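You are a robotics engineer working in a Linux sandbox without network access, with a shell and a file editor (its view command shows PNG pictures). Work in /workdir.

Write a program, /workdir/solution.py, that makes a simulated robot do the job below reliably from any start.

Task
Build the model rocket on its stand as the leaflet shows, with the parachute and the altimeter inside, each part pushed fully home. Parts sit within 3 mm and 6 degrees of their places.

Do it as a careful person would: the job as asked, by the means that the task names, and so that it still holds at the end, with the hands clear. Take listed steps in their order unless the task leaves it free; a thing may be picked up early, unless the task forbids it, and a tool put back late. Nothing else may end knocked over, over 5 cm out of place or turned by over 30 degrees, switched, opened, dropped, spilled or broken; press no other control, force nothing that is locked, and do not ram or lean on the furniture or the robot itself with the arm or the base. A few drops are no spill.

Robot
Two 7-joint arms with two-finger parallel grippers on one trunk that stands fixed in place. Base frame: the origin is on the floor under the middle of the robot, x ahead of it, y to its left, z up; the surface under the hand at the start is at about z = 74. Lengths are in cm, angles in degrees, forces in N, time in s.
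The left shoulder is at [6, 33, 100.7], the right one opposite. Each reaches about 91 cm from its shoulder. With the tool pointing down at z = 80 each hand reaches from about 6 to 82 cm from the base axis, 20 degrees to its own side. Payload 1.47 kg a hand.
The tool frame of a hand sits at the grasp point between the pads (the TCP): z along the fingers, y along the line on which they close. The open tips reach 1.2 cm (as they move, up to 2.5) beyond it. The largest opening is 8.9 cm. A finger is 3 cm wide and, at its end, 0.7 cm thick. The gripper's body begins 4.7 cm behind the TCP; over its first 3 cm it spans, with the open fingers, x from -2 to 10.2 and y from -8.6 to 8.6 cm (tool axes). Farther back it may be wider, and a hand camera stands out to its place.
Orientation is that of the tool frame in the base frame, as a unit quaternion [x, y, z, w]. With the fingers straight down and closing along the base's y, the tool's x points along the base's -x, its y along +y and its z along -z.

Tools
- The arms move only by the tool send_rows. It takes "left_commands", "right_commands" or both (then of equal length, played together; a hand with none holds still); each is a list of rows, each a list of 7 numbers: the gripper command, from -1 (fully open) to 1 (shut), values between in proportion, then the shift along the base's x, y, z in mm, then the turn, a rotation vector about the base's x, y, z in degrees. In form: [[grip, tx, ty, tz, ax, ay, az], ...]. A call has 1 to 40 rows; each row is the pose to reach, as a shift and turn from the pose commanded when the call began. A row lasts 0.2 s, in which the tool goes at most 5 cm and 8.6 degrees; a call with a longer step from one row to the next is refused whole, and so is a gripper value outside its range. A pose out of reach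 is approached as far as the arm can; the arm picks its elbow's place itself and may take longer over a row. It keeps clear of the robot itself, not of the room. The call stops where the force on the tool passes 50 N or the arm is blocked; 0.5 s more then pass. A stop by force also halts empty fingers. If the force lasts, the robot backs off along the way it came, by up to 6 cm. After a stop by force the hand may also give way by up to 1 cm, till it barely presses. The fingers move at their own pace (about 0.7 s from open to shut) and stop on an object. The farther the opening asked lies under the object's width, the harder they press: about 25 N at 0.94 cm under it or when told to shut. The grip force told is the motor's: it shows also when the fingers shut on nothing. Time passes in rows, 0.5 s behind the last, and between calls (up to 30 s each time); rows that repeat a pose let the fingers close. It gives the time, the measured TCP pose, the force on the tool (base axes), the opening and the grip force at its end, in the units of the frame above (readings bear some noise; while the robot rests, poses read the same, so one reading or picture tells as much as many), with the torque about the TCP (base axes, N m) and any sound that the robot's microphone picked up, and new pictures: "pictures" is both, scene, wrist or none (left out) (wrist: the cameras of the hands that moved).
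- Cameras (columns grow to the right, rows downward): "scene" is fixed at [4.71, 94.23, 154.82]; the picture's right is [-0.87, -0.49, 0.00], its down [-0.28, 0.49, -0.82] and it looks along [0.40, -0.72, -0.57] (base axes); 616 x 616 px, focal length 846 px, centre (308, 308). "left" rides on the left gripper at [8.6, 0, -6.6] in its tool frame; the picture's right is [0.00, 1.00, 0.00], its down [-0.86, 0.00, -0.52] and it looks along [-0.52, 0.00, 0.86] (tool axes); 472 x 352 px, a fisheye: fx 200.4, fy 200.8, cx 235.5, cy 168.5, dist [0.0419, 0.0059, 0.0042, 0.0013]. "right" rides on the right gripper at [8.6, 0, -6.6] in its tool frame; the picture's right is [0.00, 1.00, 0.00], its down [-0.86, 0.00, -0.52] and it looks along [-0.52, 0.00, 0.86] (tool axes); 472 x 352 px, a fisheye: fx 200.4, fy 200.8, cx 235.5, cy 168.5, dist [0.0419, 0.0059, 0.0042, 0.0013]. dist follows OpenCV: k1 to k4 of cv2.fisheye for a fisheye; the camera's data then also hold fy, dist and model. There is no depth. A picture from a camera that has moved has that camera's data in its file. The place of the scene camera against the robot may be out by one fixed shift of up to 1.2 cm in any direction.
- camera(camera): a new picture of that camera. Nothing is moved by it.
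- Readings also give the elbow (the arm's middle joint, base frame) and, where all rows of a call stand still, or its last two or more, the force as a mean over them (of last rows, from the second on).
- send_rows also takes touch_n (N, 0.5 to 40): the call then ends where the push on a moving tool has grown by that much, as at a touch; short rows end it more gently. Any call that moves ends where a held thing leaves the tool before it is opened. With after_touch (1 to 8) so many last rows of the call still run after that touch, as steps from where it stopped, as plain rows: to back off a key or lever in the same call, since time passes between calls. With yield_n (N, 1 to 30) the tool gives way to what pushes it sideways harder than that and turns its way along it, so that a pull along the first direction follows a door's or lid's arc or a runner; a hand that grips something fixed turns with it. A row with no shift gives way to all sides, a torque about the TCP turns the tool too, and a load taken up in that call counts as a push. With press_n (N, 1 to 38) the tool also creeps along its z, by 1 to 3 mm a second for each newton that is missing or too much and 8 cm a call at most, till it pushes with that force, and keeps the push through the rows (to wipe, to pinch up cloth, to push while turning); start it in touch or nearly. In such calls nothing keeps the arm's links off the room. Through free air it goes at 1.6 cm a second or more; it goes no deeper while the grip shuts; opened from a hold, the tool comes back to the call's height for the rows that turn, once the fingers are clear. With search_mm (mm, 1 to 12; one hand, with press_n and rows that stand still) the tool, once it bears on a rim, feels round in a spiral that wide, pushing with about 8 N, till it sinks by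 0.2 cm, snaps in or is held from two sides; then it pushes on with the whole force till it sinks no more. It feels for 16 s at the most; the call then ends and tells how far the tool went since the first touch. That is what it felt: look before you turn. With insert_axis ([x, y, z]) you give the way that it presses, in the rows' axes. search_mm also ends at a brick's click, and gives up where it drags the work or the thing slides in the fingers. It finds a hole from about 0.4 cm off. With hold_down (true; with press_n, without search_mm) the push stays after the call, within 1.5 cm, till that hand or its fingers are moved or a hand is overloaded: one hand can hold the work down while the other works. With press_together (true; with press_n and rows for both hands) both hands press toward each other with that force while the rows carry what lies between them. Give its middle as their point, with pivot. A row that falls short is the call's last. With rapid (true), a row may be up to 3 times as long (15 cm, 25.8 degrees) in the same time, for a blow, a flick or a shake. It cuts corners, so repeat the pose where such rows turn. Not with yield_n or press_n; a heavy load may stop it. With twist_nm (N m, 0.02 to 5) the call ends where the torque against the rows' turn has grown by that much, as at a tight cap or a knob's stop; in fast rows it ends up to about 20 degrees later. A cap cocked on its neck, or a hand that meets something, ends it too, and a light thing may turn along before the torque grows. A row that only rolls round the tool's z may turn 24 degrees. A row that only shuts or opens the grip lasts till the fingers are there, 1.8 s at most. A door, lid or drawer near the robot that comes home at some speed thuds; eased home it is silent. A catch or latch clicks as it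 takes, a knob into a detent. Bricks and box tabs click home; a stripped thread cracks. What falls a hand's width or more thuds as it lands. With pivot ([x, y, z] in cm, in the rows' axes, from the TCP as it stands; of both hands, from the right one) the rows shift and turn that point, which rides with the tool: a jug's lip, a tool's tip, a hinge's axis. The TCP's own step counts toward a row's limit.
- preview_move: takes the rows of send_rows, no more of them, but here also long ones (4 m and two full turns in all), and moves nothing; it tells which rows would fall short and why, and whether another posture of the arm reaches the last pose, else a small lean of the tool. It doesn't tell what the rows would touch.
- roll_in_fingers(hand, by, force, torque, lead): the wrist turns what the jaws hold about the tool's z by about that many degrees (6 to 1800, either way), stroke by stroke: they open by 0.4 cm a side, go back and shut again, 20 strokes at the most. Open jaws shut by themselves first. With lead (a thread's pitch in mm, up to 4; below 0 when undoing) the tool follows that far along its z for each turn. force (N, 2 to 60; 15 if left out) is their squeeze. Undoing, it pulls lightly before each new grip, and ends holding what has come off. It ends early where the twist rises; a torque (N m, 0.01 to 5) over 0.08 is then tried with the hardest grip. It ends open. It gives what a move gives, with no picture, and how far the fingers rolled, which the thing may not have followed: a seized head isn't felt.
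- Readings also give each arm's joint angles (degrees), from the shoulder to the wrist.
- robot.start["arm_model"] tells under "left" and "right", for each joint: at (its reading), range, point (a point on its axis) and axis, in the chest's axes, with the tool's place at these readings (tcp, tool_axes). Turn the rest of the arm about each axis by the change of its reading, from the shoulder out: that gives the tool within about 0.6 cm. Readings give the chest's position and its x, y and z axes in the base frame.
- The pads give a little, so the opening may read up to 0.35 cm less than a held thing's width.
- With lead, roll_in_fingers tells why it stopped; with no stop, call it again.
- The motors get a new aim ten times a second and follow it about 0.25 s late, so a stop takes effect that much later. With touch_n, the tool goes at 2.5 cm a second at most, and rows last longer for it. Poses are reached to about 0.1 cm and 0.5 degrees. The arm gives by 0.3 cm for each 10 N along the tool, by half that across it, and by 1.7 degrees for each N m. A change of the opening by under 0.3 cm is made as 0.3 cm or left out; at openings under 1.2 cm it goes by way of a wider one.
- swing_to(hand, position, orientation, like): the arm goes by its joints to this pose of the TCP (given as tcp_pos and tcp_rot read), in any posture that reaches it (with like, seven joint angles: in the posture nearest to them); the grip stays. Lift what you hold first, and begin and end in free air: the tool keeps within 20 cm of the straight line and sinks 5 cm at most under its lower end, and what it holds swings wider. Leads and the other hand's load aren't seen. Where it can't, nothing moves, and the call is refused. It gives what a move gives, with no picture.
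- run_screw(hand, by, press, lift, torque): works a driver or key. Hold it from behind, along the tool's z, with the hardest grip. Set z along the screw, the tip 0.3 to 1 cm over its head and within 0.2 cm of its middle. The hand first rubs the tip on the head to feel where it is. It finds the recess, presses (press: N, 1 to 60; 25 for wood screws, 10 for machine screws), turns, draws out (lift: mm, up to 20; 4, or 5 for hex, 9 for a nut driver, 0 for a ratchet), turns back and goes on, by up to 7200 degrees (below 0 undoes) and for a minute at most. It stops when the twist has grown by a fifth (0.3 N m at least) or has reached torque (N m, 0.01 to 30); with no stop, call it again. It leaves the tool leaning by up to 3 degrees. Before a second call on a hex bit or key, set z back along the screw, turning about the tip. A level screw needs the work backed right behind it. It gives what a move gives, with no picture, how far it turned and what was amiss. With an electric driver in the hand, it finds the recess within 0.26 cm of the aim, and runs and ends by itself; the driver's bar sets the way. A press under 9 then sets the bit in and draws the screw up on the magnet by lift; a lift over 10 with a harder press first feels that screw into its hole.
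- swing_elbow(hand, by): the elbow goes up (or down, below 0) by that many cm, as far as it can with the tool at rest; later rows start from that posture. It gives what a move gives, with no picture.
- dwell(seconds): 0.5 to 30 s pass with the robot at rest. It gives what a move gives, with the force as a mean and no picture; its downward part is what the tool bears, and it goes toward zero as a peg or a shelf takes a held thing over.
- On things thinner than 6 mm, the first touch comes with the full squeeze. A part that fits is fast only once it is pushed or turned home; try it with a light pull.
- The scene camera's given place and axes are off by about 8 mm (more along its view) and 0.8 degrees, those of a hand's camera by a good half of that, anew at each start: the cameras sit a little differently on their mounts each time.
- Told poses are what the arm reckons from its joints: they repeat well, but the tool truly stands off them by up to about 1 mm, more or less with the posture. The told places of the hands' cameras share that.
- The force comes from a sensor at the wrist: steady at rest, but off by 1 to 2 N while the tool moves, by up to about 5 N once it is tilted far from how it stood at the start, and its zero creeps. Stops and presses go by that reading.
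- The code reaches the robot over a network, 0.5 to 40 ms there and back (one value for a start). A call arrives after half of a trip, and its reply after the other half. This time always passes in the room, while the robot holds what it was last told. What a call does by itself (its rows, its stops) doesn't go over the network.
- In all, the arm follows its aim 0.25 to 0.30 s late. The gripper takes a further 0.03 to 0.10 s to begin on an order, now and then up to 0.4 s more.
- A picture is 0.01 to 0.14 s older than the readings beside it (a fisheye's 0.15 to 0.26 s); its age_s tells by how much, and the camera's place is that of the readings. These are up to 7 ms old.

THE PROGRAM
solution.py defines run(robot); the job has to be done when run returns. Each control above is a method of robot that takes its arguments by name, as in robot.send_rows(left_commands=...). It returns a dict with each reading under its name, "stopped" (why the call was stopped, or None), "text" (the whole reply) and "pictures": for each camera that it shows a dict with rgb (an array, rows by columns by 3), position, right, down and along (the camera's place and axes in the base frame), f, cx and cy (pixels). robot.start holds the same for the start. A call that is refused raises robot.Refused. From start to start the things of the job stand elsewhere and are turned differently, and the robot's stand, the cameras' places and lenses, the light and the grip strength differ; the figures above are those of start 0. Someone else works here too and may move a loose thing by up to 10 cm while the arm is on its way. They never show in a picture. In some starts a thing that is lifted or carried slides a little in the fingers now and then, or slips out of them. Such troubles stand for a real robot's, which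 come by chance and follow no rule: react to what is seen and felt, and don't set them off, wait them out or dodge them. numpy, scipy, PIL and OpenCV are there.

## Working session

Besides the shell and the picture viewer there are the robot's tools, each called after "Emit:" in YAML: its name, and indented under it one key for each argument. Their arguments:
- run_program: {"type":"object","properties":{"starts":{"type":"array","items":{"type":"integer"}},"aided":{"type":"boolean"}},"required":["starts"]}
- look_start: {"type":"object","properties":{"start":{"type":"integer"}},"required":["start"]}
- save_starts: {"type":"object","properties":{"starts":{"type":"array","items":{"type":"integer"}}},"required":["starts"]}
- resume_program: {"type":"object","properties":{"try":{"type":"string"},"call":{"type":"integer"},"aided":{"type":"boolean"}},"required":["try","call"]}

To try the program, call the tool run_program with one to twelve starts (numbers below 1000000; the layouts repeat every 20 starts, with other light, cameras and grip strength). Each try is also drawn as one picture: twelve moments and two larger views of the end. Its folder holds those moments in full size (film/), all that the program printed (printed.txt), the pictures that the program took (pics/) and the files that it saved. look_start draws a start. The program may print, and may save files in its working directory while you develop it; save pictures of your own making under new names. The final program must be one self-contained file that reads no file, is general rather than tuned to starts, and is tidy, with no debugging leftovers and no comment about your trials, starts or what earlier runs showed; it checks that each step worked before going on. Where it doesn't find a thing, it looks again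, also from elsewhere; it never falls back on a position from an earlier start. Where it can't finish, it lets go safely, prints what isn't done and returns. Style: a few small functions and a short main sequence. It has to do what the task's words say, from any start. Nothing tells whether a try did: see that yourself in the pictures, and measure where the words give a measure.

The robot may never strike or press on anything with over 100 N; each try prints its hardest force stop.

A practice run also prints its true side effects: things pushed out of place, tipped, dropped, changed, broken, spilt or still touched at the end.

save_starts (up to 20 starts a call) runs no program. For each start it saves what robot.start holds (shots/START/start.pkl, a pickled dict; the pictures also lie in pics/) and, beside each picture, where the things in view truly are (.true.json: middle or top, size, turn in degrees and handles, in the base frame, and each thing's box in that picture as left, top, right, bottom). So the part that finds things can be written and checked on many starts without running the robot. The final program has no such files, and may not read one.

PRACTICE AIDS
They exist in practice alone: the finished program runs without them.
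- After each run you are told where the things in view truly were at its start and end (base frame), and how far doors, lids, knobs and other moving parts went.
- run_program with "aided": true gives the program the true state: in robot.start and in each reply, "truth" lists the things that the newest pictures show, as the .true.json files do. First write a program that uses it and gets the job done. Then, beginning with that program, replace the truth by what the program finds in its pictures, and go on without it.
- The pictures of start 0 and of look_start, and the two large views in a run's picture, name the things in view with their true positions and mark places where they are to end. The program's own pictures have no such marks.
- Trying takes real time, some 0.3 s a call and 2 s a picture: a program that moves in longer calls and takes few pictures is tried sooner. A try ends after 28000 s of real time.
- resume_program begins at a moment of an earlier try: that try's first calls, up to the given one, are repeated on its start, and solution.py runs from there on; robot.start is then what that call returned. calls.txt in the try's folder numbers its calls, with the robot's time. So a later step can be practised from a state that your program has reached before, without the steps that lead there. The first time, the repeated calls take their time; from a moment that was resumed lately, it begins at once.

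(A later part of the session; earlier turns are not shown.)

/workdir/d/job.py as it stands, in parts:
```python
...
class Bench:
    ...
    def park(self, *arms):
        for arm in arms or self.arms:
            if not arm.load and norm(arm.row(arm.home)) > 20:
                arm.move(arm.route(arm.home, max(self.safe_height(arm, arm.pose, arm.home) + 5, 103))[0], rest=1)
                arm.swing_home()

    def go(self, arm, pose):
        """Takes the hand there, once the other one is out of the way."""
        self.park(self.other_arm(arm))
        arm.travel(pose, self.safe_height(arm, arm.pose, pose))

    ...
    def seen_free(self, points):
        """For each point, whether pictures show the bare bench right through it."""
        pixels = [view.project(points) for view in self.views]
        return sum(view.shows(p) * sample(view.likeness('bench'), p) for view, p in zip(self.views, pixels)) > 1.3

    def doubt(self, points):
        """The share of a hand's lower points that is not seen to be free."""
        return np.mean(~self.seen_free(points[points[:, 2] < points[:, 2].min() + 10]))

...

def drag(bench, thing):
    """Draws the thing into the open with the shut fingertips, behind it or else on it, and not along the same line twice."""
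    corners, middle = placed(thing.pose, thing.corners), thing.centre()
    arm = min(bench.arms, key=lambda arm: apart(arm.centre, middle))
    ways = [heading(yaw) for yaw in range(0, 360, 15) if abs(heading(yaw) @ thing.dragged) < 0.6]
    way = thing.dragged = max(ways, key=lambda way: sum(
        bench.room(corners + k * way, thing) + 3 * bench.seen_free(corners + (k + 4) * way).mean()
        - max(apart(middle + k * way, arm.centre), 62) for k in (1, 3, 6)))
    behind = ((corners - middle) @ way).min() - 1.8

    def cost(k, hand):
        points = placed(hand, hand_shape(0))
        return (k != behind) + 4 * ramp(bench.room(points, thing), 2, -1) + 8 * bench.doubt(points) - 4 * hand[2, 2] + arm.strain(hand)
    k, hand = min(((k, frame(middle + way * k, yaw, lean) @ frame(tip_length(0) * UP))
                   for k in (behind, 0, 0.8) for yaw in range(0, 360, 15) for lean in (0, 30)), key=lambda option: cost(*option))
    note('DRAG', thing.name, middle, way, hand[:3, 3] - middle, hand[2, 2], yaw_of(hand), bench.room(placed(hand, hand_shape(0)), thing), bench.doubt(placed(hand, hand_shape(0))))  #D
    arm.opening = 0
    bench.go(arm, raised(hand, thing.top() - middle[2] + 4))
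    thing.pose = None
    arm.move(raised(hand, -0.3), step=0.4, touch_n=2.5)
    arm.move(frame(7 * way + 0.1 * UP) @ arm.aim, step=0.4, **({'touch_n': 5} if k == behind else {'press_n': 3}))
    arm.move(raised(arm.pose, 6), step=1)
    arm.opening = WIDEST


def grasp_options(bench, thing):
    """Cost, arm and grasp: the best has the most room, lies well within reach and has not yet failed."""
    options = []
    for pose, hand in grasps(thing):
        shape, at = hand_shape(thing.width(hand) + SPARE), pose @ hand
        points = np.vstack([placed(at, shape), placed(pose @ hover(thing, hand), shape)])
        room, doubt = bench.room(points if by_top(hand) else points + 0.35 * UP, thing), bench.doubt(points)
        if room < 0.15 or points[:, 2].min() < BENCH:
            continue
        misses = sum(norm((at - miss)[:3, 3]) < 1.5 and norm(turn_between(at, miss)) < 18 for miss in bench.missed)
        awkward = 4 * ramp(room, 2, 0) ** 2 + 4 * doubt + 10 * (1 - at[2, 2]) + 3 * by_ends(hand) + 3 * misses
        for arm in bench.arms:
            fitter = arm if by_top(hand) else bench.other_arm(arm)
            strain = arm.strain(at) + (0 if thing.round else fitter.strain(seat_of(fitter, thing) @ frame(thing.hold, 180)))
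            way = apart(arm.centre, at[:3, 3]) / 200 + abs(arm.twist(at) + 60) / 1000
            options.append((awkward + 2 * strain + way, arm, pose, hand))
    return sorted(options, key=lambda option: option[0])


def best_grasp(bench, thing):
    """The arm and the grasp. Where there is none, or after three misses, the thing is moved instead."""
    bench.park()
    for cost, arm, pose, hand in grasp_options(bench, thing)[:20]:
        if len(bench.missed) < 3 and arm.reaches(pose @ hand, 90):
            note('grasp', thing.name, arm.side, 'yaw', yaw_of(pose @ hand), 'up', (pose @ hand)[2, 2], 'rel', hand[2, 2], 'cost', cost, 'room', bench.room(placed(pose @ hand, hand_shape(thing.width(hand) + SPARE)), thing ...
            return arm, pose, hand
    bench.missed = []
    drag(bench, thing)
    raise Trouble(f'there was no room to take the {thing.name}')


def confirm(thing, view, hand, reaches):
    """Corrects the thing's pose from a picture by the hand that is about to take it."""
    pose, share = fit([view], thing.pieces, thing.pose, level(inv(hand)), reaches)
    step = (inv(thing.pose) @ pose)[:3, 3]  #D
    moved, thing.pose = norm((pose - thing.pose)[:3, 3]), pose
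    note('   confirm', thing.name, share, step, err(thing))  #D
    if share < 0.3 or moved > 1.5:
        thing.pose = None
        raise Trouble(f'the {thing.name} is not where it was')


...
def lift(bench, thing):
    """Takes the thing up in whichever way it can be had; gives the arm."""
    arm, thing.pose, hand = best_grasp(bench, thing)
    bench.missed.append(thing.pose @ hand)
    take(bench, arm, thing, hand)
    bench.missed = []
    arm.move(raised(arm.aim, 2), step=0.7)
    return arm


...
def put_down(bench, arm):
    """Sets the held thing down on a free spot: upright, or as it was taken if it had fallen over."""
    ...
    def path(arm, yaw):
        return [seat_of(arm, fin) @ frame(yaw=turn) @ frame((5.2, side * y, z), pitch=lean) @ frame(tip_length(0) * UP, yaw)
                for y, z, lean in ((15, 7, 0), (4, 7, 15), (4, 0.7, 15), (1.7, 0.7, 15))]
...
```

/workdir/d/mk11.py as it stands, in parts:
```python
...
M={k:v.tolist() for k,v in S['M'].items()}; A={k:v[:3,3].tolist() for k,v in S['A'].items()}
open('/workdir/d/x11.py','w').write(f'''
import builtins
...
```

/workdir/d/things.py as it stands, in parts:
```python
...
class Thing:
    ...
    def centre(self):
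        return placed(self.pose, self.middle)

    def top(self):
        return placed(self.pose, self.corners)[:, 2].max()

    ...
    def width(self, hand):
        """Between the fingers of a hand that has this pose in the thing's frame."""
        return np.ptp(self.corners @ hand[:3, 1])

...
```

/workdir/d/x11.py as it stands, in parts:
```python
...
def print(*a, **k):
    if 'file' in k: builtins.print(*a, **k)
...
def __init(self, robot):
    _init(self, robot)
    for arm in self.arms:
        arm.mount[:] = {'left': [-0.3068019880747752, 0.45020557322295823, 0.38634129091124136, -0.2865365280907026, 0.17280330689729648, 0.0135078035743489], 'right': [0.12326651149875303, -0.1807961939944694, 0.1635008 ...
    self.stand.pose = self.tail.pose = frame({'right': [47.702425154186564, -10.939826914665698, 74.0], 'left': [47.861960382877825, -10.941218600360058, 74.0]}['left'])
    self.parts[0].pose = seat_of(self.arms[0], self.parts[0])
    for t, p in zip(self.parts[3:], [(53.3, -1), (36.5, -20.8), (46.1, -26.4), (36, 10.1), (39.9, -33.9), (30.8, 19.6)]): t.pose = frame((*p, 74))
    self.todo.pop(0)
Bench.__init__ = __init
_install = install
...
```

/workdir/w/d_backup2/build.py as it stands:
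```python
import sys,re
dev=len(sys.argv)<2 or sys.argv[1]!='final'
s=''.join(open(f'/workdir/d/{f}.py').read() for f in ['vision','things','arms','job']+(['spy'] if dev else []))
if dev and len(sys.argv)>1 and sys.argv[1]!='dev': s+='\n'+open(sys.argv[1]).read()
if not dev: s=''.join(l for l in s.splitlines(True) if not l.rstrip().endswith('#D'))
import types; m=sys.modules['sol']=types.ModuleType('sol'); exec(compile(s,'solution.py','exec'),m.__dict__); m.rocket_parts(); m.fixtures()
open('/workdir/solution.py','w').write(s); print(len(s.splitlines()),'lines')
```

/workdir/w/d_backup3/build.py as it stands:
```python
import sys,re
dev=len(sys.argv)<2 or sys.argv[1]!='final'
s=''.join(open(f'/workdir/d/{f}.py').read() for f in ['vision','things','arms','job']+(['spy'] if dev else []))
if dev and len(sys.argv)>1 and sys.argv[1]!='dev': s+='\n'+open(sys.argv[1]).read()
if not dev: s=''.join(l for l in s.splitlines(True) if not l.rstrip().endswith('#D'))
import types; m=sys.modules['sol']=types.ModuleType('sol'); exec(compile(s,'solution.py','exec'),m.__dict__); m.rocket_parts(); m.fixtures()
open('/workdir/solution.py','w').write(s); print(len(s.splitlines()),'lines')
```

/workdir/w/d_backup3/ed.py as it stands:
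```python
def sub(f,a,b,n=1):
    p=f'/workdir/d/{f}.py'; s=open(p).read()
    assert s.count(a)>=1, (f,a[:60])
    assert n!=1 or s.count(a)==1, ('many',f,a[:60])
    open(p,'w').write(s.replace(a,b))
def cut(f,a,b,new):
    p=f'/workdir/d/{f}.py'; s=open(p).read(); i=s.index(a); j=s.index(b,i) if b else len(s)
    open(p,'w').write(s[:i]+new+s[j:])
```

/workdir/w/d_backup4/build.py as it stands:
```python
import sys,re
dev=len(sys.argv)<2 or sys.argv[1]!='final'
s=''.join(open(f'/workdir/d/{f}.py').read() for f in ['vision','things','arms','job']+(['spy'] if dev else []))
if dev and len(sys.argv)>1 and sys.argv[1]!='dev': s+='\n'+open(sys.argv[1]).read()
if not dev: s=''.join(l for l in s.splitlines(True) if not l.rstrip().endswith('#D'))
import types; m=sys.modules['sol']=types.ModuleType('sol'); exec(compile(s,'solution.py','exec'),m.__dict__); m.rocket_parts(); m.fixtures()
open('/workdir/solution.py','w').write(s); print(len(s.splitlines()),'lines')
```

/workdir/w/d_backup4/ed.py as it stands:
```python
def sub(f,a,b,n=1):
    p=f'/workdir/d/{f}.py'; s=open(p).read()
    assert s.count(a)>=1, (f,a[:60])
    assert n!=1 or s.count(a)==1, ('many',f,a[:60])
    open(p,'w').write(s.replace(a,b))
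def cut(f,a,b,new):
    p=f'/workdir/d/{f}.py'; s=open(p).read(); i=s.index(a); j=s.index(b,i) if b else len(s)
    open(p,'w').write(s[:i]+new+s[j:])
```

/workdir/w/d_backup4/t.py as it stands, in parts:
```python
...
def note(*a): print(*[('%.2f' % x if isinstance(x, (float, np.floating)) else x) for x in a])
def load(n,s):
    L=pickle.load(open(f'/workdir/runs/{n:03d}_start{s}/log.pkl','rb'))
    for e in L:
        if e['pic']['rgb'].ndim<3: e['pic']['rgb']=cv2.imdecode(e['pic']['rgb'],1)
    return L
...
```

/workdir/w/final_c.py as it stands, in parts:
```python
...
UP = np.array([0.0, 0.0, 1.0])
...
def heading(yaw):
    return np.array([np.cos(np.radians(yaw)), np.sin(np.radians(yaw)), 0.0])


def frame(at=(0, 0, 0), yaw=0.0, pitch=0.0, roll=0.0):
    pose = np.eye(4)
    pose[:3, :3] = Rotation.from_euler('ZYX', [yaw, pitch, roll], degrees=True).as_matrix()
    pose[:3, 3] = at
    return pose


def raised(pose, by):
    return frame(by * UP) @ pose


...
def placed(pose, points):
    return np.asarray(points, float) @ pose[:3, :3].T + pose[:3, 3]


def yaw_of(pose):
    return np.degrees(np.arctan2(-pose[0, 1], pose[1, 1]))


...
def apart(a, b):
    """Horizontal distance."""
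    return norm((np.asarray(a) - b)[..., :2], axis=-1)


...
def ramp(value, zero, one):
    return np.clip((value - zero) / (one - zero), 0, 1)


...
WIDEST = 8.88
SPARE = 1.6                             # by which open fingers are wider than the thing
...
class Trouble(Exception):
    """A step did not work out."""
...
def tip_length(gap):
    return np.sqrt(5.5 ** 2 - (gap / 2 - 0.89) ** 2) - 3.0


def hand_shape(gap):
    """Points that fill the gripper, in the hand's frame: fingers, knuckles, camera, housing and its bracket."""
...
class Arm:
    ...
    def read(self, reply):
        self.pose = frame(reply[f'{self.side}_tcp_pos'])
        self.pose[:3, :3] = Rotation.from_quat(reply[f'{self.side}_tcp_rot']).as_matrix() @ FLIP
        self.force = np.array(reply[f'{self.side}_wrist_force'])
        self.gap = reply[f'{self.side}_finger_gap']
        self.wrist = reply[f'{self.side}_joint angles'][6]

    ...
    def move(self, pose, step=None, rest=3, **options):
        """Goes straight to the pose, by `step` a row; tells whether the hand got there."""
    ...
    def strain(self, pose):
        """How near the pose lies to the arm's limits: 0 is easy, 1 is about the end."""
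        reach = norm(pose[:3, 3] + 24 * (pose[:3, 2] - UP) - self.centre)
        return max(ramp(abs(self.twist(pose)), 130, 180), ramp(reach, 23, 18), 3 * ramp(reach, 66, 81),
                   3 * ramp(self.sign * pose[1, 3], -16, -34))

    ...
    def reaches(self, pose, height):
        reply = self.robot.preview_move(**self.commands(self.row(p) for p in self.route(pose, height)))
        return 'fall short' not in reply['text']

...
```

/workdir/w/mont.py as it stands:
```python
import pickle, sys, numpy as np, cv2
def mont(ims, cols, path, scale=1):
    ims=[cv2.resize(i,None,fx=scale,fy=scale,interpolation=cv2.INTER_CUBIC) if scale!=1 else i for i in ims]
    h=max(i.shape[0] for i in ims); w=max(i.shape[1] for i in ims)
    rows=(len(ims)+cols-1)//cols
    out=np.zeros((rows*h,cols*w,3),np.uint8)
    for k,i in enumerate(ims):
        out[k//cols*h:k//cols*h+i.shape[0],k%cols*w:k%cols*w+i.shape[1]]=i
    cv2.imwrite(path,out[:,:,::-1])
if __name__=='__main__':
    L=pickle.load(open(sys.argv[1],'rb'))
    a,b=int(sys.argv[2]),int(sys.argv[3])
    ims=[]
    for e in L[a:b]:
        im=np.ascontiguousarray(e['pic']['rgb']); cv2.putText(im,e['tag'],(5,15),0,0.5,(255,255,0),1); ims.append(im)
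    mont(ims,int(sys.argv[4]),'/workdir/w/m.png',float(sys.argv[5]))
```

```bash
cd /workdir; cat d/spy.py; cat d/mk8.py; cat d/v.py; sed -n 195,215p runs/056_start310/calls.txt | cut -c1-200; wc -l runs/056_start310/calls.txt
```

```text
import pickle, sys, traceback
NAMES = {'body tube': 'white body tube', 'parachute': 'packed parachute', 'coupler': 'blue coupler', 'altimeter': 'rocket altimeter',
         'clear tube': 'clear payload tube', 'nose cone': 'red nose cone', 'stand': 'rocket tail', 'fin holder': 'fin holder'}
SPY = dict(log=[], truth=[], t=0, calls=0)

np.set_printoptions(precision=2, suppress=True, linewidth=200)


def note(*a):
    with open('out.txt', 'a') as f:
        print('%4d %3d %5.0f' % (SPY['calls'], len(SPY['log']) - 1, SPY['t']), *[('%.2f' % x if isinstance(x, (float, np.floating)) else x) for x in a], file=f)


def err(thing):
    if thing.pose is None:
        return 'NONE'
    c = thing.centre()
    ts = [t for t in SPY['truth'] if t['name'] == NAMES.get(thing.name, 'rocket fin')]
    if not ts:
        return 'unseen'
    t = min(ts, key=lambda t: norm(t['centre'] - c))
    return 'err %s true %s tilt %.0f/%s' % (c - t['centre'], t['centre'], np.degrees(np.arccos(np.clip(thing.pose[2, 2], -1, 1))), t['tilt'])


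def tail_yaw():
    return [t['yaw'] + 90 for t in SPY['truth'] if 'tail' in t['name']]


def hook(spy, name, k):
    return getattr(spy.robot, name)(**k)


class Spy:
    def __init__(self, robot):
        self.robot, self.start, self.Refused = robot, robot.start, robot.Refused
        self.last = robot.start

    def __getattr__(self, name):
        def call(**k):
            r = hook(self, name, k)
            SPY['calls'] += 1
            SPY['t'] = r.get('time_s', SPY['t'])
            if 'left_tcp_pos' in r or 'right_tcp_pos' in r:
                self.last = {**self.last, **r}
            if name not in ('camera', 'preview_move'):
                with open('joints.txt', 'a') as f:
                    for side in ('left', 'right'):
                        if side + '_commands' in k or k.get('hand') == side:
                            fr, tags = sys._getframe(1), []
                            while fr and len(tags) < 5: tags.append(fr.f_code.co_name); fr = fr.f_back
                            print(SPY['calls'], side[0], np.round(r[side + '_tcp_pos']), np.round(r[side + '_joint angles']), np.round(r[side + '_elbow']), *tags[1:], file=f)
            extra = [l for l in r['text'].split('\n') if l and not l.startswith(('left_', 'right_', 'chest', 'time_s')) and 'joints allow' not in l]
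            if name not in ('camera', 'preview_move') and (r['stopped'] or extra) and not (len(extra) == 1 and 'as much as was asked' in extra[0]):
                note('   >>', name, str(extra)[:200])
            if name == 'camera':
                side = k['camera']
                if r.get('truth'):
                    seen = {t['name'] for t in r['truth']}
                    SPY['truth'] = [t for t in SPY['truth'] if t['name'] not in seen] + r['truth']
                f, tags = sys._getframe(2), []
                while f and len(tags) < 2:
                    if f.f_code.co_name not in ('look', '<listcomp>', '<genexpr>', 'surveys'):
                        tags.append(f.f_code.co_name)
                    f = f.f_back
                b = SPY['bench']
                SPY['log'].append(dict(tag='%d %s' % (len(SPY['log']), tags[0]), pic=r['pictures'][side], side=side, truth=r.get('truth'), mount=b.arms[side == 'right'].mount,
                                       poses={t.name: t.pose for t in b.others(None)}, todo=[t.name for t in b.todo],
                                       pos=self.last.get(side + '_tcp_pos'), quat=self.last.get(side + '_tcp_rot'), gap=self.last.get(side + '_finger_gap'), call=SPY['calls']))
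            return r
        return call

    def save(self):
        note('END', [t.name for t in SPY['bench'].todo])
        for e in SPY['log']:
            e['pic'] = {**e['pic'], 'rgb': cv2.imencode('.png', np.ascontiguousarray(e['pic']['rgb']))[1]}
        pickle.dump(SPY['log'], open('log.pkl', 'wb'))


def held(arm):
    thing = arm.load
    c = placed(arm.held(), thing.middle)
    ts = [t for t in SPY['truth'] if t['name'] == NAMES.get(thing.name, 'rocket fin')]
    if not ts:
        return ''
    t = min(ts, key=lambda t: norm(t['centre'] - c))
    return 'TRUE %s tilt %s' % ((t['centre'] - c) @ arm.held()[:3, :3], t['tilt'])
# usage: mk8.py RUN START CALL  -> d/x8.py : the program's state at that call, for resume_program
import sys,pickle,re,numpy as np
n,s,call=map(int,sys.argv[1:4]); d=f'/workdir/runs/{n:03d}_start{s}/'
L=pickle.load(open(d+'log.pkl','rb')); e=[e for e in L if e['call']<=call][-1]
M={x['side']:x['mount'].tolist() for x in L}
A={}
for l in open(d+'out.txt'):
    if 'calibrated' in l:
        m=re.search(r'calibrated (\w+) .*\] \[(.*)\] (\S+)',l); A[m[1]]=([float(v) for v in m[2].split()],float(m[3]))
P={k:v.round(4).tolist() for k,v in e['poses'].items()}
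open('/workdir/d/x8.py','w').write(f'''
import builtins
def print(*a, **k):
    if 'file' in k: builtins.print(*a, **k)
_init = Bench.__init__
def __init(self, robot):
    _init(self, robot)
    for arm in self.arms:
        arm.mount[:] = {M}[arm.side]; arm.axis = frame(*{A}[arm.side])
    for t in [self.stand, self.tail, self.holder, *self.parts]:
        t.pose = {P}.get(t.name); t.pose = None if t.pose is None else np.array(t.pose)
    self.todo[:] = [t for t in self.parts if t.name in {e['todo']}]
Bench.__init__ = __init
''')
print(e['todo'],list(P))
# usage: v.py [crop|full] scale cols run:idx,idx ...
import sys,pickle,glob,cv2,numpy as np
sys.path.insert(0,'/workdir/w')
from mont import mont
mode,scale,cols=sys.argv[1],float(sys.argv[2]),int(sys.argv[3]); ims=[]
for a in sys.argv[4:]:
    r,idx=a.split(':'); n,s=r.split('_'); L=pickle.load(open(f'/workdir/runs/{int(n):03d}_start{s}/log.pkl','rb'))
    for i in idx.split(','):
        for k in (range(int(i.split('-')[0]),int(i.split('-')[1])+1) if '-' in i[1:] else [int(i)]):
            if k>=len(L): continue
            e=L[k]; im=e['pic']['rgb']; im=cv2.imdecode(im,1) if im.ndim<3 else im
            if mode=='crop': im=im[100:320,126:346]
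            im=cv2.resize(np.ascontiguousarray(im),None,fx=scale,fy=scale,interpolation=cv2.INTER_CUBIC); cv2.putText(im,r+' '+e['tag'],(5,15),0,0.5,(255,255,0),1); ims.append(im)
mont(ims,cols,'/workdir/w/m.png')
195 323.9 s send_rows
196 325.3 s send_rows
197 325.3 s camera
198 327.1 s send_rows
199 329.7 s swing_to
200 331.5 s send_rows
201 332.9 s send_rows
202 332.9 s camera
203 335.6 s send_rows
204 337.8 s send_rows
205 337.8 s camera
206 340.5 s send_rows
207 343.0 s send_rows
208 344.4 s send_rows
209 344.5 s camera
210 345.5 s send_rows
211 349.1 s swing_to
212 350.9 s send_rows
213 352.3 s send_rows
214 352.4 s camera
215 355.0 s send_rows
737 runs/056_start310/calls.txt
```

```bash
cd /workdir; python3 d/v.py crop 2 4 56_310:34-37,50-53; sed -n 392,408p runs/056_start310/calls.txt; grep -n "^20[3-9] \|^21[0-2] " runs/056_start310/joints.txt; grep -A8 "DRAG" runs/056_start310/out.txt | grep -v guess | cut -c1-200 | head -30
```

```text
392 680.1 s send_rows
393 681.5 s send_rows
394 681.5 s camera
395 688.6 s send_rows
396 694.6 s swing_to
397 698.5 s send_rows
398 701.3 s send_rows
399 702.6 s send_rows
400 704.2 s send_rows
401 707.6 s send_rows
402 712.4 s send_rows
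403 714.7 s send_rows
404 715.7 s send_rows
405 717.3 s send_rows
406 719.2 s send_rows
407 720.6 s send_rows
408 720.7 s camera
164:204 r [ 48.  -7. 103.] [ 37.   2.  -6. 104.   0.  74. 136.] [ 12. -29. 130.] park best_grasp lift pick
165:205 r [ 44. -40. 116.] [  -8.  -15.   -2.  101.   -0.   94. -130.] [  3. -33. 130.] park best_grasp lift pick
166:206 r [ 46. -22. 102.] [ -8. -14.  22. 122.   5.  71. -26.] [  4. -31. 130.] travel go drag best_grasp
167:207 r [47. -4. 87.] [  1.  16.  37. 116. -12.  51.  89.] [ 18. -30. 128.] travel go drag best_grasp
168:208 r [47. -4. 87.] [ 19.  17.  30. 117. -46.  60. 121.] [ 17. -26. 127.] travel go drag best_grasp
169:209 r [47. -4. 82.] [ 20.  23.  28. 118. -52.  56. 127.] [ 20. -25. 126.] travel go drag best_grasp
170:210 r [47. -3. 77.] [ 23.  29.  25. 117. -57.  53. 132.] [ 22. -24. 124.] drag best_grasp lift pick
171:211 r [46.  3. 77.] [ 30.  36.  25. 107. -55.  59. 134.] [ 23. -20. 121.] drag best_grasp lift pick
172:212 r [46.  2. 82.] [ 29.  30.  27. 107. -51.  63. 130.] [ 21. -22. 124.] drag best_grasp lift pick
 205  37   695 DRAG fin 3 [48.17 -5.2  75.11] [-0.26  0.97  0.  ] [-1.07  1.63  2.1 ] 0.87 135.00 0.42 0.00
 212  37   715    short right [46.01  2.74 82.86] 135.00 [ 3.7  -3.8  -9.2  -0.17 -0.2  -0.15]
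 212  37   715 TROUBLE there was no room to take the fin 3
 220  39   723 seated fin 3 0.00 [0. 0. 0.] err [-0.1  -8.38  0.  ] true [45.3, -6.8, 78.2] tilt 0/1 [0.0]
 244  45   763    stock body tube 0.63 err [0. 0. 0.] true [53.3, -1.0, 78.5] tilt 0/0
 244  45   763    stock parachute 0.88 err [0. 0. 0.] true [36.5, -20.8, 76.4] tilt 0/0
 244  45   763    stock coupler 0.95 err [0.   0.   0.03] true [46.1, -26.4, 75.7] tilt 0/0
 244  45   763    stock altimeter 0.67 err [ 0.    0.   -0.05] true [36.0, 10.1, 75.7] tilt 0/0
 244  45   763    stock clear tube 0.86 err [0. 0. 0.] true [39.9, -33.9, 76.8] tilt 0/0
--
 274  53   831 DRAG fin 3 [48.11 -4.26 75.04] [0.87 0.5  0.  ] [-3.77 -2.17  2.43] 1.00 -15.00 -0.28 0.07
 279  53   846 TROUBLE there was no room to take the fin 3
 285  55   852 seated fin 3 0.00 [0. 0. 0.] err [-0.3  -8.38  0.  ] true [45.5, -6.8, 78.2] tilt 0/1 [-1.0]
 309  61   891    stock body tube 0.59 err [-0.2 -0.2  0. ] true [53.5, -0.8, 78.5] tilt 0/0
 309  61   891    stock parachute 0.83 err [0. 0. 0.] true [36.5, -20.8, 76.4] tilt 0/0
 309  61   891    stock coupler 0.86 err [0.   0.   0.03] true [46.1, -26.4, 75.7] tilt 0/0
 309  61   891    stock altimeter 0.62 err [ 0.    0.   -0.05] true [36.0, 10.1, 75.7] tilt 0/0
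 309  61   891    stock clear tube 0.83 err [0. 0. 0.] true [39.9, -33.9, 76.8] tilt 0/0
 309  61   891    stock nose cone 0.96 err [0.   0.   0.08] true [30.8, 19.6, 77.8] tilt 0/0
--
 339  69   960 DRAG fin 3 [48.11 -4.26 75.07] [-0.5   0.87  0.  ] [-1.26  1.55  2.1 ] 0.87 135.00 0.55 0.00
 346  69   981    short right [43.99  3.01 82.86] 135.11 [ 3.3  -4.4  -8.5   0.15  0.36  0.05]
 346  69   981 TROUBLE there was no room to take the fin 3
 354  71   990 seated fin 3 0.00 [0. 0. 0.] err [-0.3  -8.38  0.  ] true [45.5, -6.8, 78.2] tilt 0/1 [-1.0]
 378  77  1027    stock body tube 0.63 err [-0.2 -0.2  0. ] true [53.5, -0.8, 78.5] tilt 0/0
 378  77  1027    stock parachute 0.89 err [0. 0. 0.] true [36.5, -20.8, 76.4] tilt 0/0
 378  77  1027    stock coupler 0.93 err [0.   0.   0.03] true [46.1, -26.4, 75.7] tilt 0/0
 378  77  1027    stock altimeter 0.64 err [ 0.    0.   -0.05] true [36.0, 10.1, 75.7] tilt 0/0
 378  77  1027    stock clear tube 0.84 err [0. 0. 0.] true [39.9, -33.9, 76.8] tilt 0/0
--
```

View /workdir/w/m.png

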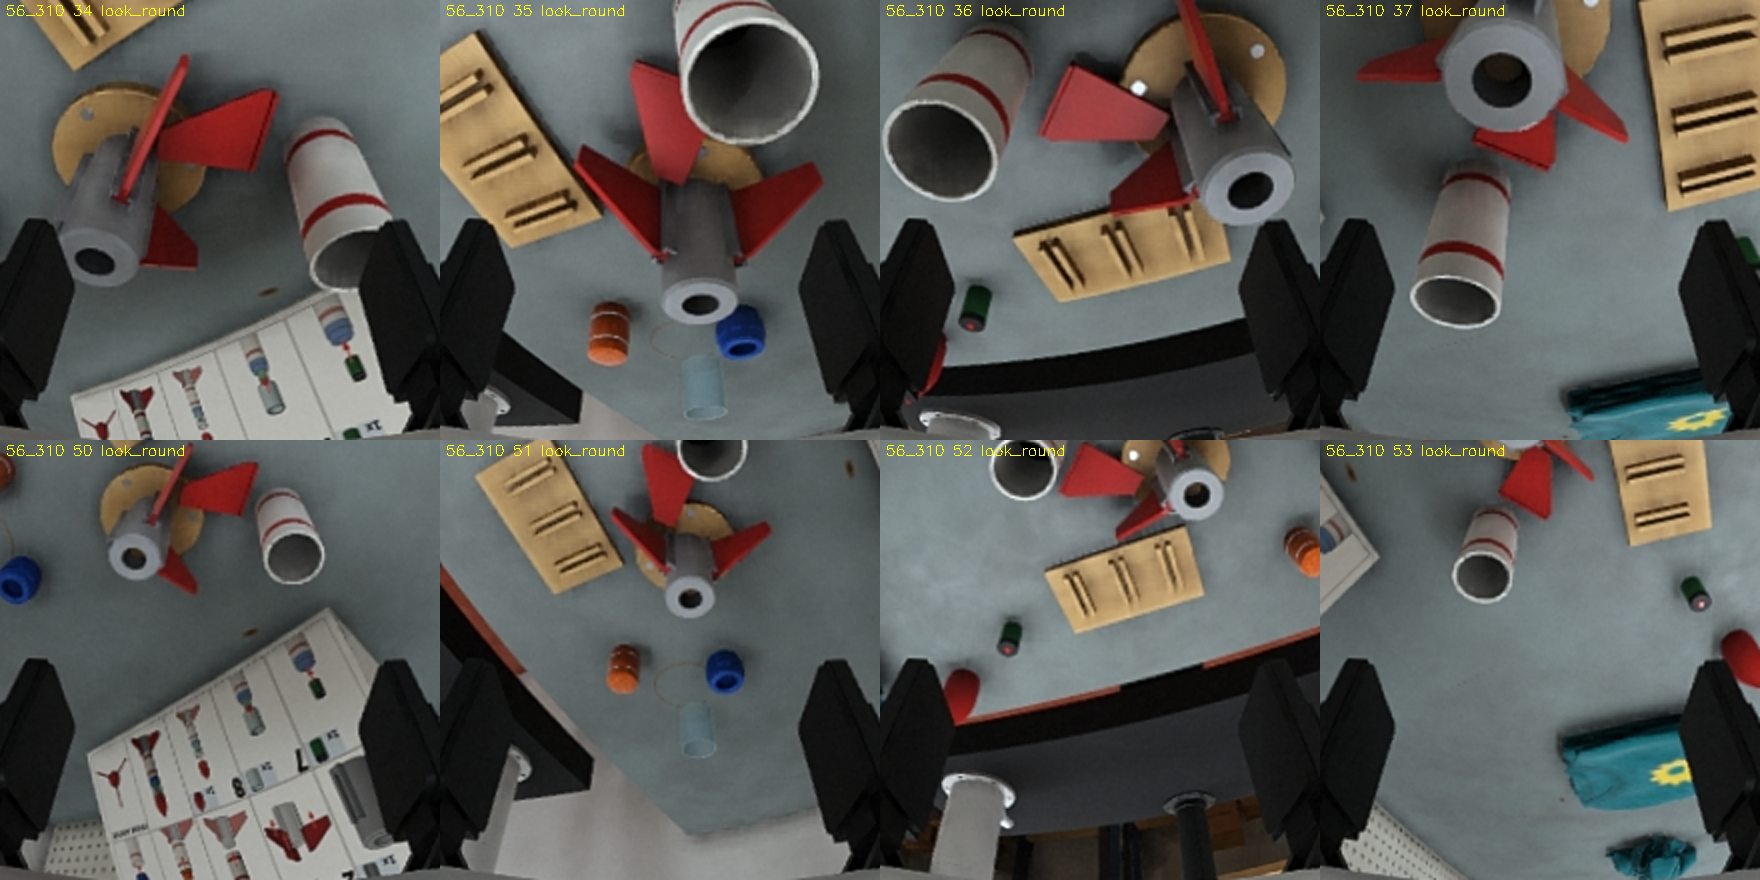

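```bash
cd /workdir; cp -r d w/d_backup5; python3 - <<'E'
import sys; sys.path.insert(0,'d')
from ed import *
cut('job','def drag(bench, thing):','def grasp_options','''def drag(bench, thing):
    """Draws the thing into the open with the shut fingertips, behind it or else on it, and not along the same line twice."""
    corners = placed(thing.pose, thing.corners)
    middle = corners.mean(0)
    arm = min(bench.arms, key=lambda arm: apart(arm.centre, middle))
    ways = [heading(yaw) for yaw in range(0, 360, 15) if abs(heading(yaw) @ thing.dragged) < 0.8]
    way = thing.dragged = max(ways, key=lambda way: sum(
        bench.room(corners + k * way, thing) + 3 * bench.seen_free(corners + (k + 4) * way).mean()
        - max(apart(middle + k * way, arm.centre), 62) for k in (1, 3, 6)))
    behind = ((corners - middle) @ way).min() - 1.8

    def cost(k, hand):
        points = np.vstack([placed(hand, hand_shape(0)) + ahead * way for ahead in (0, 3)])
        room = bench.room(points, thing)
        return (k != behind) + 3 * ramp(room, 2, 0) + 8 * ramp(room, 0.3, -1) + 8 * bench.doubt(points) - 4 * hand[2, 2] + arm.strain(hand)
    hands = [(k, frame(middle + way * k, yaw, lean) @ frame((-lean / 23, 0, tip_length(0))))
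             for k in (behind, 0) for yaw in range(0, 360, 15) for lean in (0, 30)]
    k, hand = min(hands, key=lambda option: cost(*option))
    note('DRAG', thing.name, middle, way, k, hand[:3, 3] - middle, hand[2, 2], yaw_of(hand), bench.room(placed(hand, hand_shape(0)), thing), bench.doubt(placed(hand, hand_shape(0))))  #D
    arm.opening = 0
    bench.go(arm, raised(hand, thing.top() - middle[2] + 4))
    thing.pose = None
    arm.move(raised(hand, -0.3), step=0.4, touch_n=2.5)
    note('   on it', arm.pose[:3, 3], arm.force)  #D
    if k == behind:
        arm.move(frame(7 * way + 0.1 * UP) @ arm.aim, step=0.4, touch_n=5)
    else:
        arm.move(frame(7 * way) @ arm.aim, step=0.2, press_n=4)
    note('   dragged', arm.pose[:3, 3], arm.force)  #D
    arm.aim = arm.pose
    arm.move(raised(arm.pose, 6), step=1)
    arm.opening = WIDEST


''')
cut('job','def best_grasp(bench, thing):','def confirm(','''def best_grasp(bench, thing):
    """The arm and the grasp, if there is one."""
    bench.park()
    for cost, arm, pose, hand in grasp_options(bench, thing)[:20]:
        if arm.reaches(pose @ hand, 90):
            note('grasp', thing.name, arm.side, 'yaw', yaw_of(pose @ hand), 'up', (pose @ hand)[2, 2], 'rel', hand[2, 2], 'cost', cost, 'room', bench.room(placed(pose @ hand, hand_shape(thing.width(hand) + SPARE)), thing))  #D
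            return arm, pose, hand
    return None


def make_room(bench, thing):
    """Sets aside a loose part that is close to the thing, or else moves the thing itself."""
    bench.missed = []
    for part in bench.todo:
        if part.round and part is not thing and apart(part.centre(), thing.centre()) < 9 and best_grasp(bench, part):
            return put_down(bench, lift(bench, part))
    return drag(bench, thing)


''')
sub('job','''    arm, thing.pose, hand = best_grasp(bench, thing)
''','''    grasp = best_grasp(bench, thing)
    if grasp is None or len(bench.missed) > 2:
        make_room(bench, thing)
        raise Trouble(f'there was no room to take the {thing.name}')
    arm, thing.pose, hand = grasp
''')
E
grep -n "ridges\|def level\|def frame" -A0 d/*.py | head; cat > d/mk12.py <<'E'
# usage: mk12.py RUN START CALL(in that run's own count) [extra file] -> d/x12.py ; the state of start 310 for resumed runs
import sys,pickle,numpy as np
n,call=int(sys.argv[1]),int(sys.argv[2])
L=pickle.load(open(f'/workdir/runs/{n:03d}_start310/log.pkl','rb')); e=[e for e in L if e['call']<=call][-1]
P={k:v.round(4).tolist() for k,v in e['poses'].items()}
s=open('/workdir/d/x11.py').read()
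s=s.replace("    self.todo.pop(0)\n",f"""    for t in [self.holder, *self.parts]:
        t.pose = {P}.get(t.name); t.pose = None if t.pose is None else np.array(t.pose)
    self.todo[:] = [t for t in self.parts if t.name in {e['todo']}]
""")
open('/workdir/d/x12.py','w').write(s+' '.join(sys.argv[3:]).replace('\\n','\n')+'\n')
print(e['todo'],list(P))
E
python3 d/mk12.py 56 203 'make_room = drag'; python3 d/build.py d/x12.py
```

```text
d/t22.py:7:R=[Piece('lit wood',r) for r in b.holder.ridges]
--
d/t22.py:12:    for r in b.holder.ridges:
--
d/things.py:24:    ridges: tuple = ()          # corner points of what stands out from its pieces
--
d/things.py:32:                       for corners in (self.corners, *self.ridges)]
--
d/things.py:62:                  ridges=[plate([(-3, 1.7), (3, 1.7)], 1.3) + (0, y, 0) for y in (-4.5, 0, 4.5)]))
--
['fin 3', 'body tube', 'parachute', 'coupler', 'altimeter', 'clear tube', 'nose cone'] ['stand', 'tail', 'fin holder', 'fin 1', 'fin 2', 'body tube', 'parachute', 'coupler', 'altimeter', 'clear tube', 'nose cone']
1321 lines
```

Emit:
resume_program:
  try: "056_start310"
  call: 394
  aided: true

```text
start 310: the program ran to its end; ended at 946 s after 144 calls; force stops 0; side effects: none; picture: runs/057_start310/film.png
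truly, at the start (base frame, cm): rocket fin middle [38.5, 0.6, 77.3], turned 2.0 degrees; rocket fin middle [38.6, -3.9, 77.3], turned 2.0 degrees; rocket fin middle [38.8, -8.4, 77.3], turned 2.0 degrees; white body tube middle [53.3, -1.0, 78.5], turned -84.0 degrees; packed parachute middle [53.1, -20.6, 76.4], turned 26.0 degrees; blue coupler middle [46.1, -26.4, 75.7], turned -115.0 degrees; rocket altimeter middle [55.2, -10.3, 75.7], turned 171.0 degrees; clear payload tube middle [39.9, -33.9, 76.8], turned -121.0 degrees; red nose cone middle [30.8, 19.6, 77.8], turned 46.0 degrees; rocket tail middle [48.1, -11.0, 79.0], turned -90.0 degrees; fin holder middle [38.5, -3.9, 74.9], turned -88.0 degrees; folded teal t-shirt middle [43.8, 39.8, 77.1], turned -89.0 degrees; folded teal t-shirt middle [44.1, 40.2, 75.0], turned -91.0 degrees; rocket leaflet middle [79.0, -19.8, 87.3], turned -78.0 degrees
truly, at the end (base frame, cm): rocket fin middle [45.0, -7.0, 78.2], turned 125.0 degrees; rocket fin middle [45.5, -15.2, 78.3], turned -120.0 degrees; rocket fin middle [52.6, -10.6, 78.2], turned 5.0 degrees; white body tube middle [53.3, -1.0, 78.5], turned -84.0 degrees; packed parachute middle [36.5, -20.8, 76.4], turned 32.0 degrees; blue coupler middle [46.1, -26.4, 75.7], turned -115.0 degrees; rocket altimeter middle [36.0, 10.1, 75.7], turned -143.0 degrees; clear payload tube middle [39.9, -33.9, 76.8], turned -121.0 degrees; red nose cone middle [30.8, 19.6, 77.8], turned 46.0 degrees; folded teal t-shirt middle [43.8, 39.8, 77.1], turned -89.0 degrees; folded teal t-shirt middle [44.1, 40.2, 75.0], turned -91.0 degrees
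```

```bash
cd /workdir; cat runs/057_start310/out.txt | cut -c1-200 | grep -v "      z \|guess" | grep -v "stock\|  shut\|  fins" | head -70
```

```text
   6   1   689 seated fin 3 0.00 [0. 0. 0.] err [-0.13 -8.36  0.  ] true [45.3, -6.8, 78.2] tilt 0/1 [0.0]
  44  11   757 seek fin holder [37.81 -3.15 74.8 ] err [-0.04  0.11 -0.1 ] true [37.7, -3.3, 74.9] tilt 0/0
  44  11   757 fins [0. 0. 0. 0. 0. 0.]
  58  15   791 seek fin 3 [ 56.83 -11.56  76.5 ] err [-0.13  0.03  0.  ] true [56.8, -11.6, 76.5] tilt 0/0
  61  15   803 grasp fin 3 left yaw 145.16 up 1.00 rel 1.00 cost 4.09 room 0.22
  64  16   810    confirm fin 3 0.81 [0.15 0.06 0.  ] err [ 0.03 -0.    0.  ] true [56.8, -11.6, 76.5] tilt 0/0
  66  16   814    down 1 [-0.08  0.24  0.   -0.07 -0.07  0.1 ] [ 0.2 -0.2 -0.3]
  72  17   828    in hand fin 3 0.33 [-0.    0.02  0.  ] gap 0.41 TRUE [-0.06 -0.04  0.03] tilt 1
  72  17   828    axis 0.68 [0.02 0.03] 4.80 [5.0]
  74  17   834    touch [0.   0.   0.06] [ 0.3 -0.3  0.2]
  77  17   840    touch [0. 0. 0.] [ 0.4 -0.2  0.1]
  77  17   840    TILT 0.00
  81  17   849    touch [-0.  0.  0.] [ 0.  -0.7 -0.3]
  90  17   860 entered fin 3 left 0 [-0.05 -0.05]
 100  17   876 home 0.45 [-1.1  1.1  8.9]
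 105  18   882    in hand fin 3 0.28 [0.   0.01 0.  ] gap 0.41 TRUE [-0.05 -0.03 -0.28] tilt 2
 105  18   882    axis 0.69 [0.03 0.01] 5.15 [5.0]
 107  18   888    touch [ 0.    0.   -0.19] [ 0.2 -0.3  0.2]
 110  18   893    touch [ 0.    0.   -0.11] [ 0.2 -0.3  0. ]
 110  18   893    TILT 1.57
 114  18   902    touch [ 0.06 -0.    0.  ] [-0.1 -1.1 -0.2]
 120  18   910 entered fin 3 left 0 [0.04 0.06]
 130  18   926 home 0.13 [-1.5  1.9  6.7]
 131  18   927 TURN -5.15
 142  20   941 seated fin 3 0.65 [0.17 0.04 0.1 ] err [-0.1 -0.  -0.1] true [45.5, -15.2, 78.3] tilt 0/1 [5.0]
 142  20   941 TROUBLE enough
 144  20   946 END []
```

```bash
cd /workdir; sed -i "s/^SEED, TIMES, SPAN, STOP = .*/SEED, TIMES, SPAN, STOP = 4, 1, (3, 24), 'body tube'/" d/x5.py; python3 d/build.py d/x5.py
```

```text
1331 lines
```

Emit:
run_program:
  starts: [10,2,5,13,16,18]
  aided: true

```text
start 10: the program ran to its end; ended at 1088 s after 624 calls; force stops 0; side effects: none; picture: runs/058_start10/film.png
truly, at the start (base frame, cm): rocket fin middle [38.5, 0.6, 77.3], turned 2.0 degrees; rocket fin middle [38.6, -3.9, 77.3], turned 2.0 degrees; rocket fin middle [38.8, -8.4, 77.3], turned 2.0 degrees; white body tube middle [53.3, -1.0, 78.5], turned -84.0 degrees; packed parachute middle [53.1, -20.6, 76.4], turned 26.0 degrees; blue coupler middle [46.1, -26.4, 75.7], turned -115.0 degrees; rocket altimeter middle [55.2, -10.3, 75.7], turned 171.0 degrees; clear payload tube middle [39.9, -33.9, 76.8], turned -121.0 degrees; red nose cone middle [30.8, 19.6, 77.8], turned 46.0 degrees; rocket tail middle [48.1, -11.0, 79.0], turned -90.0 degrees; fin holder middle [38.5, -3.9, 74.9], turned -88.0 degrees; folded teal t-shirt middle [43.8, 39.8, 77.1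], turned -89.0 degrees; rocket leaflet middle [79.0, -19.8, 87.3], turned -78.0 degrees; folded teal t-shirt middle [44.1, 40.2, 75.0], turned -91.0 degrees
truly, at the end (base frame, cm): rocket fin middle [52.7, -10.8, 78.2], turned 1.0 degrees; rocket fin middle [45.5, -15.1, 78.2], turned -119.0 degrees; rocket fin middle [45.3, -6.8, 78.2], turned 121.0 degrees; white body tube middle [35.8, 9.9, 78.5], turned -71.0 degrees; packed parachute middle [53.1, -20.6, 76.4], turned 26.0 degrees; blue coupler middle [46.1, -26.4, 75.7], turned -115.0 degrees; rocket altimeter middle [36.6, -20.5, 75.7], turned 158.0 degrees; clear payload tube middle [39.9, -33.9, 76.8], turned -121.0 degrees; red nose cone middle [30.8, 19.6, 77.8], turned 46.0 degrees; folded teal t-shirt middle [43.8, 39.8, 77.1], turned -89.0 degrees; folded teal t-shirt middle [44.1, 40.2, 75.0], turned -91.0 degrees

start 2: the program ran to its end; ended at 1506 s after 814 calls; force stops 0; side effects: none; picture: runs/058_start2/film.png
truly, at the start (base frame, cm): rocket fin middle [40.3, 19.7, 77.3], turned 3.0 degrees; rocket fin middle [40.5, 15.2, 77.3], turned 3.0 degrees; rocket fin middle [40.8, 10.7, 77.3], turned 3.0 degrees; white body tube middle [53.8, 17.0, 78.5], turned 5.0 degrees; packed parachute middle [23.7, -2.2, 76.4], turned 126.0 degrees; blue coupler middle [55.0, -11.3, 75.7], turned -21.0 degrees; rocket altimeter middle [45.4, 27.3, 75.7], turned -119.0 degrees; clear payload tube middle [55.9, 7.3, 76.8], turned 168.0 degrees; red nose cone middle [29.2, 21.5, 77.8], turned -5.0 degrees; folded teal t-shirt middle [38.8, 49.8, 77.1], turned -89.0 degrees; rocket tail middle [43.1, -1.0, 79.0], turned -90.0 degrees; folded teal t-shirt middle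 [39.1, 50.2, 75.0], turned -91.0 degrees; fin holder middle [40.4, 15.2, 74.9], turned -87.0 degrees
truly, at the end (base frame, cm): rocket fin middle [47.8, 11.7, 74.7], turned 6.0 degrees; rocket fin middle [47.6, -0.7, 78.2], turned 3.0 degrees; rocket fin middle [40.3, 3.1, 78.2], turned 120.0 degrees; white body tube middle [29.9, 6.5, 78.5], turned -37.0 degrees; packed parachute middle [23.7, -2.2, 76.4], turned 126.0 degrees; blue coupler middle [55.0, -11.3, 75.7], turned -21.0 degrees; rocket altimeter middle [45.4, 27.3, 75.7], turned -119.0 degrees; clear payload tube middle [55.9, 7.3, 76.8], turned 168.0 degrees; red nose cone middle [29.2, 21.5, 77.8], turned -5.0 degrees; folded teal t-shirt middle [38.8, 49.8, 77.1], turned -89.0 degrees; folded teal t-shirt middle [39.1, 50.2, 75.0], turned -91.0 degrees

start 5: the program ran to its end; ended at 1714 s after 948 calls; force stops 0; side effects: none; picture: runs/058_start5/film.png
truly, at the start (base frame, cm): rocket fin middle [37.8, 19.9, 77.3], turned -24.0 degrees; rocket fin middle [36.0, 15.8, 77.3], turned -24.0 degrees; rocket fin middle [34.1, 11.7, 77.3], turned -24.0 degrees; white body tube middle [62.2, 2.9, 78.5], turned -92.0 degrees; packed parachute middle [46.0, -16.0, 76.4], turned 142.0 degrees; blue coupler middle [48.9, 11.0, 75.7], turned 131.0 degrees; rocket altimeter middle [42.7, -5.4, 75.7], turned -92.0 degrees; clear payload tube middle [35.3, -16.5, 76.8], turned -89.0 degrees; red nose cone middle [52.1, 18.4, 77.8], turned 26.0 degrees; fin holder middle [35.9, 15.8, 74.9], turned -114.0 degrees; rocket tail middle [48.1, -1.0, 79.0], turned -90.0 degrees; folded teal t-shirt middle [43.8, 49.8, 77.1], turned -89.0 degrees; folded teal t-shirt middle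 [44.1, 50.2, 75.0], turned -91.0 degrees
truly, at the end (base frame, cm): rocket fin middle [45.4, 3.2, 78.2], turned 119.0 degrees; rocket fin middle [52.6, -1.1, 78.2], turned -1.0 degrees; rocket fin middle [45.2, -5.2, 78.2], turned -121.0 degrees; white body tube middle [51.9, -24.7, 78.5], turned -138.0 degrees; packed parachute middle [46.0, -16.0, 76.4], turned 142.0 degrees; blue coupler middle [33.1, 1.6, 75.8], turned 129.0 degrees; rocket altimeter middle [43.7, -24.7, 75.7], turned -98.0 degrees; clear payload tube middle [35.4, -16.5, 76.8], turned -88.0 degrees; red nose cone middle [52.1, 18.4, 77.8], turned 26.0 degrees; folded teal t-shirt middle [43.8, 49.8, 77.1], turned -89.0 degrees; folded teal t-shirt middle [44.1, 50.2, 75.0], turned -91.0 degrees

start 13: the program ran to its end; ended at 1090 s after 616 calls; force stops 0; side effects: none; picture: runs/058_start13/film.png
truly, at the start (base frame, cm): rocket fin middle [39.0, 13.2, 77.3], turned 11.0 degrees; rocket fin middle [39.9, 8.8, 77.3], turned 11.0 degrees; rocket fin middle [40.8, 4.4, 77.3], turned 11.0 degrees; white body tube middle [64.1, 4.5, 78.5], turned 19.0 degrees; packed parachute middle [41.2, -12.0, 76.4], turned 4.0 degrees; blue coupler middle [47.0, -29.6, 75.7], turned -48.0 degrees; rocket altimeter middle [46.0, -2.2, 75.7], turned 84.0 degrees; clear payload tube middle [53.5, -19.0, 76.8], turned 65.0 degrees; red nose cone middle [61.9, -7.5, 77.8], turned 91.0 degrees; rocket tail middle [48.1, -11.0, 79.0], turned -90.0 degrees; fin holder middle [39.8, 8.8, 74.9], turned -79.0 degrees; folded teal t-shirt middle [43.8, 39.8, 77.1], turned -89.0 degrees; folded teal t-shirt middle [44.1, 40.2, 75.0], turned -91.0 degrees
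truly, at the end (base frame, cm): rocket fin middle [52.6, -11.0, 78.2], turned 0.0 degrees; rocket fin middle [45.4, -6.9, 78.2], turned 120.0 degrees; rocket fin middle [45.3, -15.2, 78.2], turned -121.0 degrees; white body tube middle [64.1, 4.5, 78.5], turned 19.0 degrees; packed parachute middle [36.3, -20.5, 76.4], turned -30.0 degrees; blue coupler middle [47.0, -29.6, 75.7], turned -48.0 degrees; rocket altimeter middle [37.2, -28.9, 75.7], turned 116.0 degrees; clear payload tube middle [33.1, -8.2, 76.8], turned 112.0 degrees; red nose cone middle [61.9, -7.5, 77.8], turned 91.0 degrees; folded teal t-shirt middle [43.8, 39.8, 77.1], turned -89.0 degrees; folded teal t-shirt middle [44.1, 40.2, 75.0], turned -91.0 degrees

start 16: the program ran to its end; ended at 892 s after 512 calls; force stops 0; side effects: none; picture: runs/058_start16/film.png
truly, at the start (base frame, cm): rocket fin middle [34.3, 16.8, 77.3], turned 29.0 degrees; rocket fin middle [36.5, 12.8, 77.3], turned 29.0 degrees; rocket fin middle [38.6, 8.9, 77.3], turned 29.0 degrees; white body tube middle [34.4, -3.1, 78.5], turned 17.0 degrees; packed parachute middle [42.6, -22.7, 76.4], turned 116.0 degrees; blue coupler middle [36.6, -31.9, 75.7], turned 92.0 degrees; rocket altimeter middle [53.9, -3.0, 75.7], turned 22.0 degrees; clear payload tube middle [55.7, -12.4, 76.8], turned 66.0 degrees; red nose cone middle [64.9, 11.7, 77.8], turned -87.0 degrees; rocket tail middle [48.1, -11.0, 79.0], turned -90.0 degrees; fin holder middle [36.4, 12.8, 74.9], turned -61.0 degrees; rocket leaflet middle [72.8, -19.4, 87.3], turned -91.0 degrees; folded teal t-shirt middle [43.8, 39.8, 77.1], turned -89.0 degrees; folded teal t-shirt middle [44.1, 40.2, 75.0], turned -91.0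 degrees
truly, at the end (base frame, cm): rocket fin middle [52.6, -11.0, 78.2], turned -1.0 degrees; rocket fin middle [45.4, -15.1, 78.2], turned -120.0 degrees; rocket fin middle [45.5, -6.7, 78.2], turned 119.0 degrees; white body tube middle [34.4, -3.1, 78.5], turned 17.0 degrees; packed parachute middle [42.6, -22.7, 76.4], turned 116.0 degrees; blue coupler middle [36.6, -31.9, 75.7], turned 92.0 degrees; rocket altimeter middle [47.7, -31.9, 75.7], turned -7.0 degrees; clear payload tube middle [34.6, -18.5, 76.8], turned 59.0 degrees; red nose cone middle [64.9, 11.7, 77.8], turned -87.0 degrees; folded teal t-shirt middle [43.8, 39.8, 77.1], turned -89.0 degrees; folded teal t-shirt middle [44.1, 40.2, 75.0], turned -91.0 degrees

start 18: the program ran to its end; ended at 901 s after 515 calls; force stops 0; side effects: none; picture: runs/058_start18/film.png
truly, at the start (base frame, cm): rocket fin middle [32.8, 20.5, 77.3], turned 13.0 degrees; rocket fin middle [33.9, 16.1, 77.3], turned 13.0 degrees; rocket fin middle [34.9, 11.7, 77.3], turned 13.0 degrees; white body tube middle [47.5, -11.2, 78.5], turned -38.0 degrees; packed parachute middle [46.8, -20.8, 76.4], turned -13.0 degrees; blue coupler middle [60.6, -4.6, 75.7], turned -53.0 degrees; rocket altimeter middle [60.3, -15.2, 75.7], turned -103.0 degrees; clear payload tube middle [29.7, -11.5, 76.8], turned 103.0 degrees; red nose cone middle [57.1, 25.7, 77.8], turned 165.0 degrees; rocket tail middle [48.1, -1.0, 79.0], turned -90.0 degrees; fin holder middle [33.8, 16.1, 74.9], turned -77.0 degrees; folded teal t-shirt middle [43.8, 49.8, 77.1], turned -89.0 degrees; folded teal t-shirt middle [44.1, 50.2, 75.0], turned -91.0 degrees; rocket leaflet middle [79.3, 9.9, 87.3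], turned -91.0 degrees
truly, at the end (base frame, cm): rocket fin middle [52.7, -1.0, 78.2], turned 1.0 degrees; rocket fin middle [45.5, -5.3, 78.2], turned -120.0 degrees; rocket fin middle [45.3, 3.1, 78.2], turned 121.0 degrees; white body tube middle [40.3, -14.0, 78.5], turned -22.0 degrees; packed parachute middle [46.8, -20.8, 76.4], turned -13.0 degrees; blue coupler middle [60.6, -4.6, 75.7], turned -53.0 degrees; rocket altimeter middle [60.3, -15.2, 75.7], turned -103.0 degrees; clear payload tube middle [29.7, -11.5, 76.8], turned 103.0 degrees; red nose cone middle [57.1, 25.7, 77.8], turned 165.0 degrees; folded teal t-shirt middle [43.8, 49.8, 77.1], turned -89.0 degrees; folded teal t-shirt middle [44.1, 50.2, 75.0], turned -91.0 degrees
```

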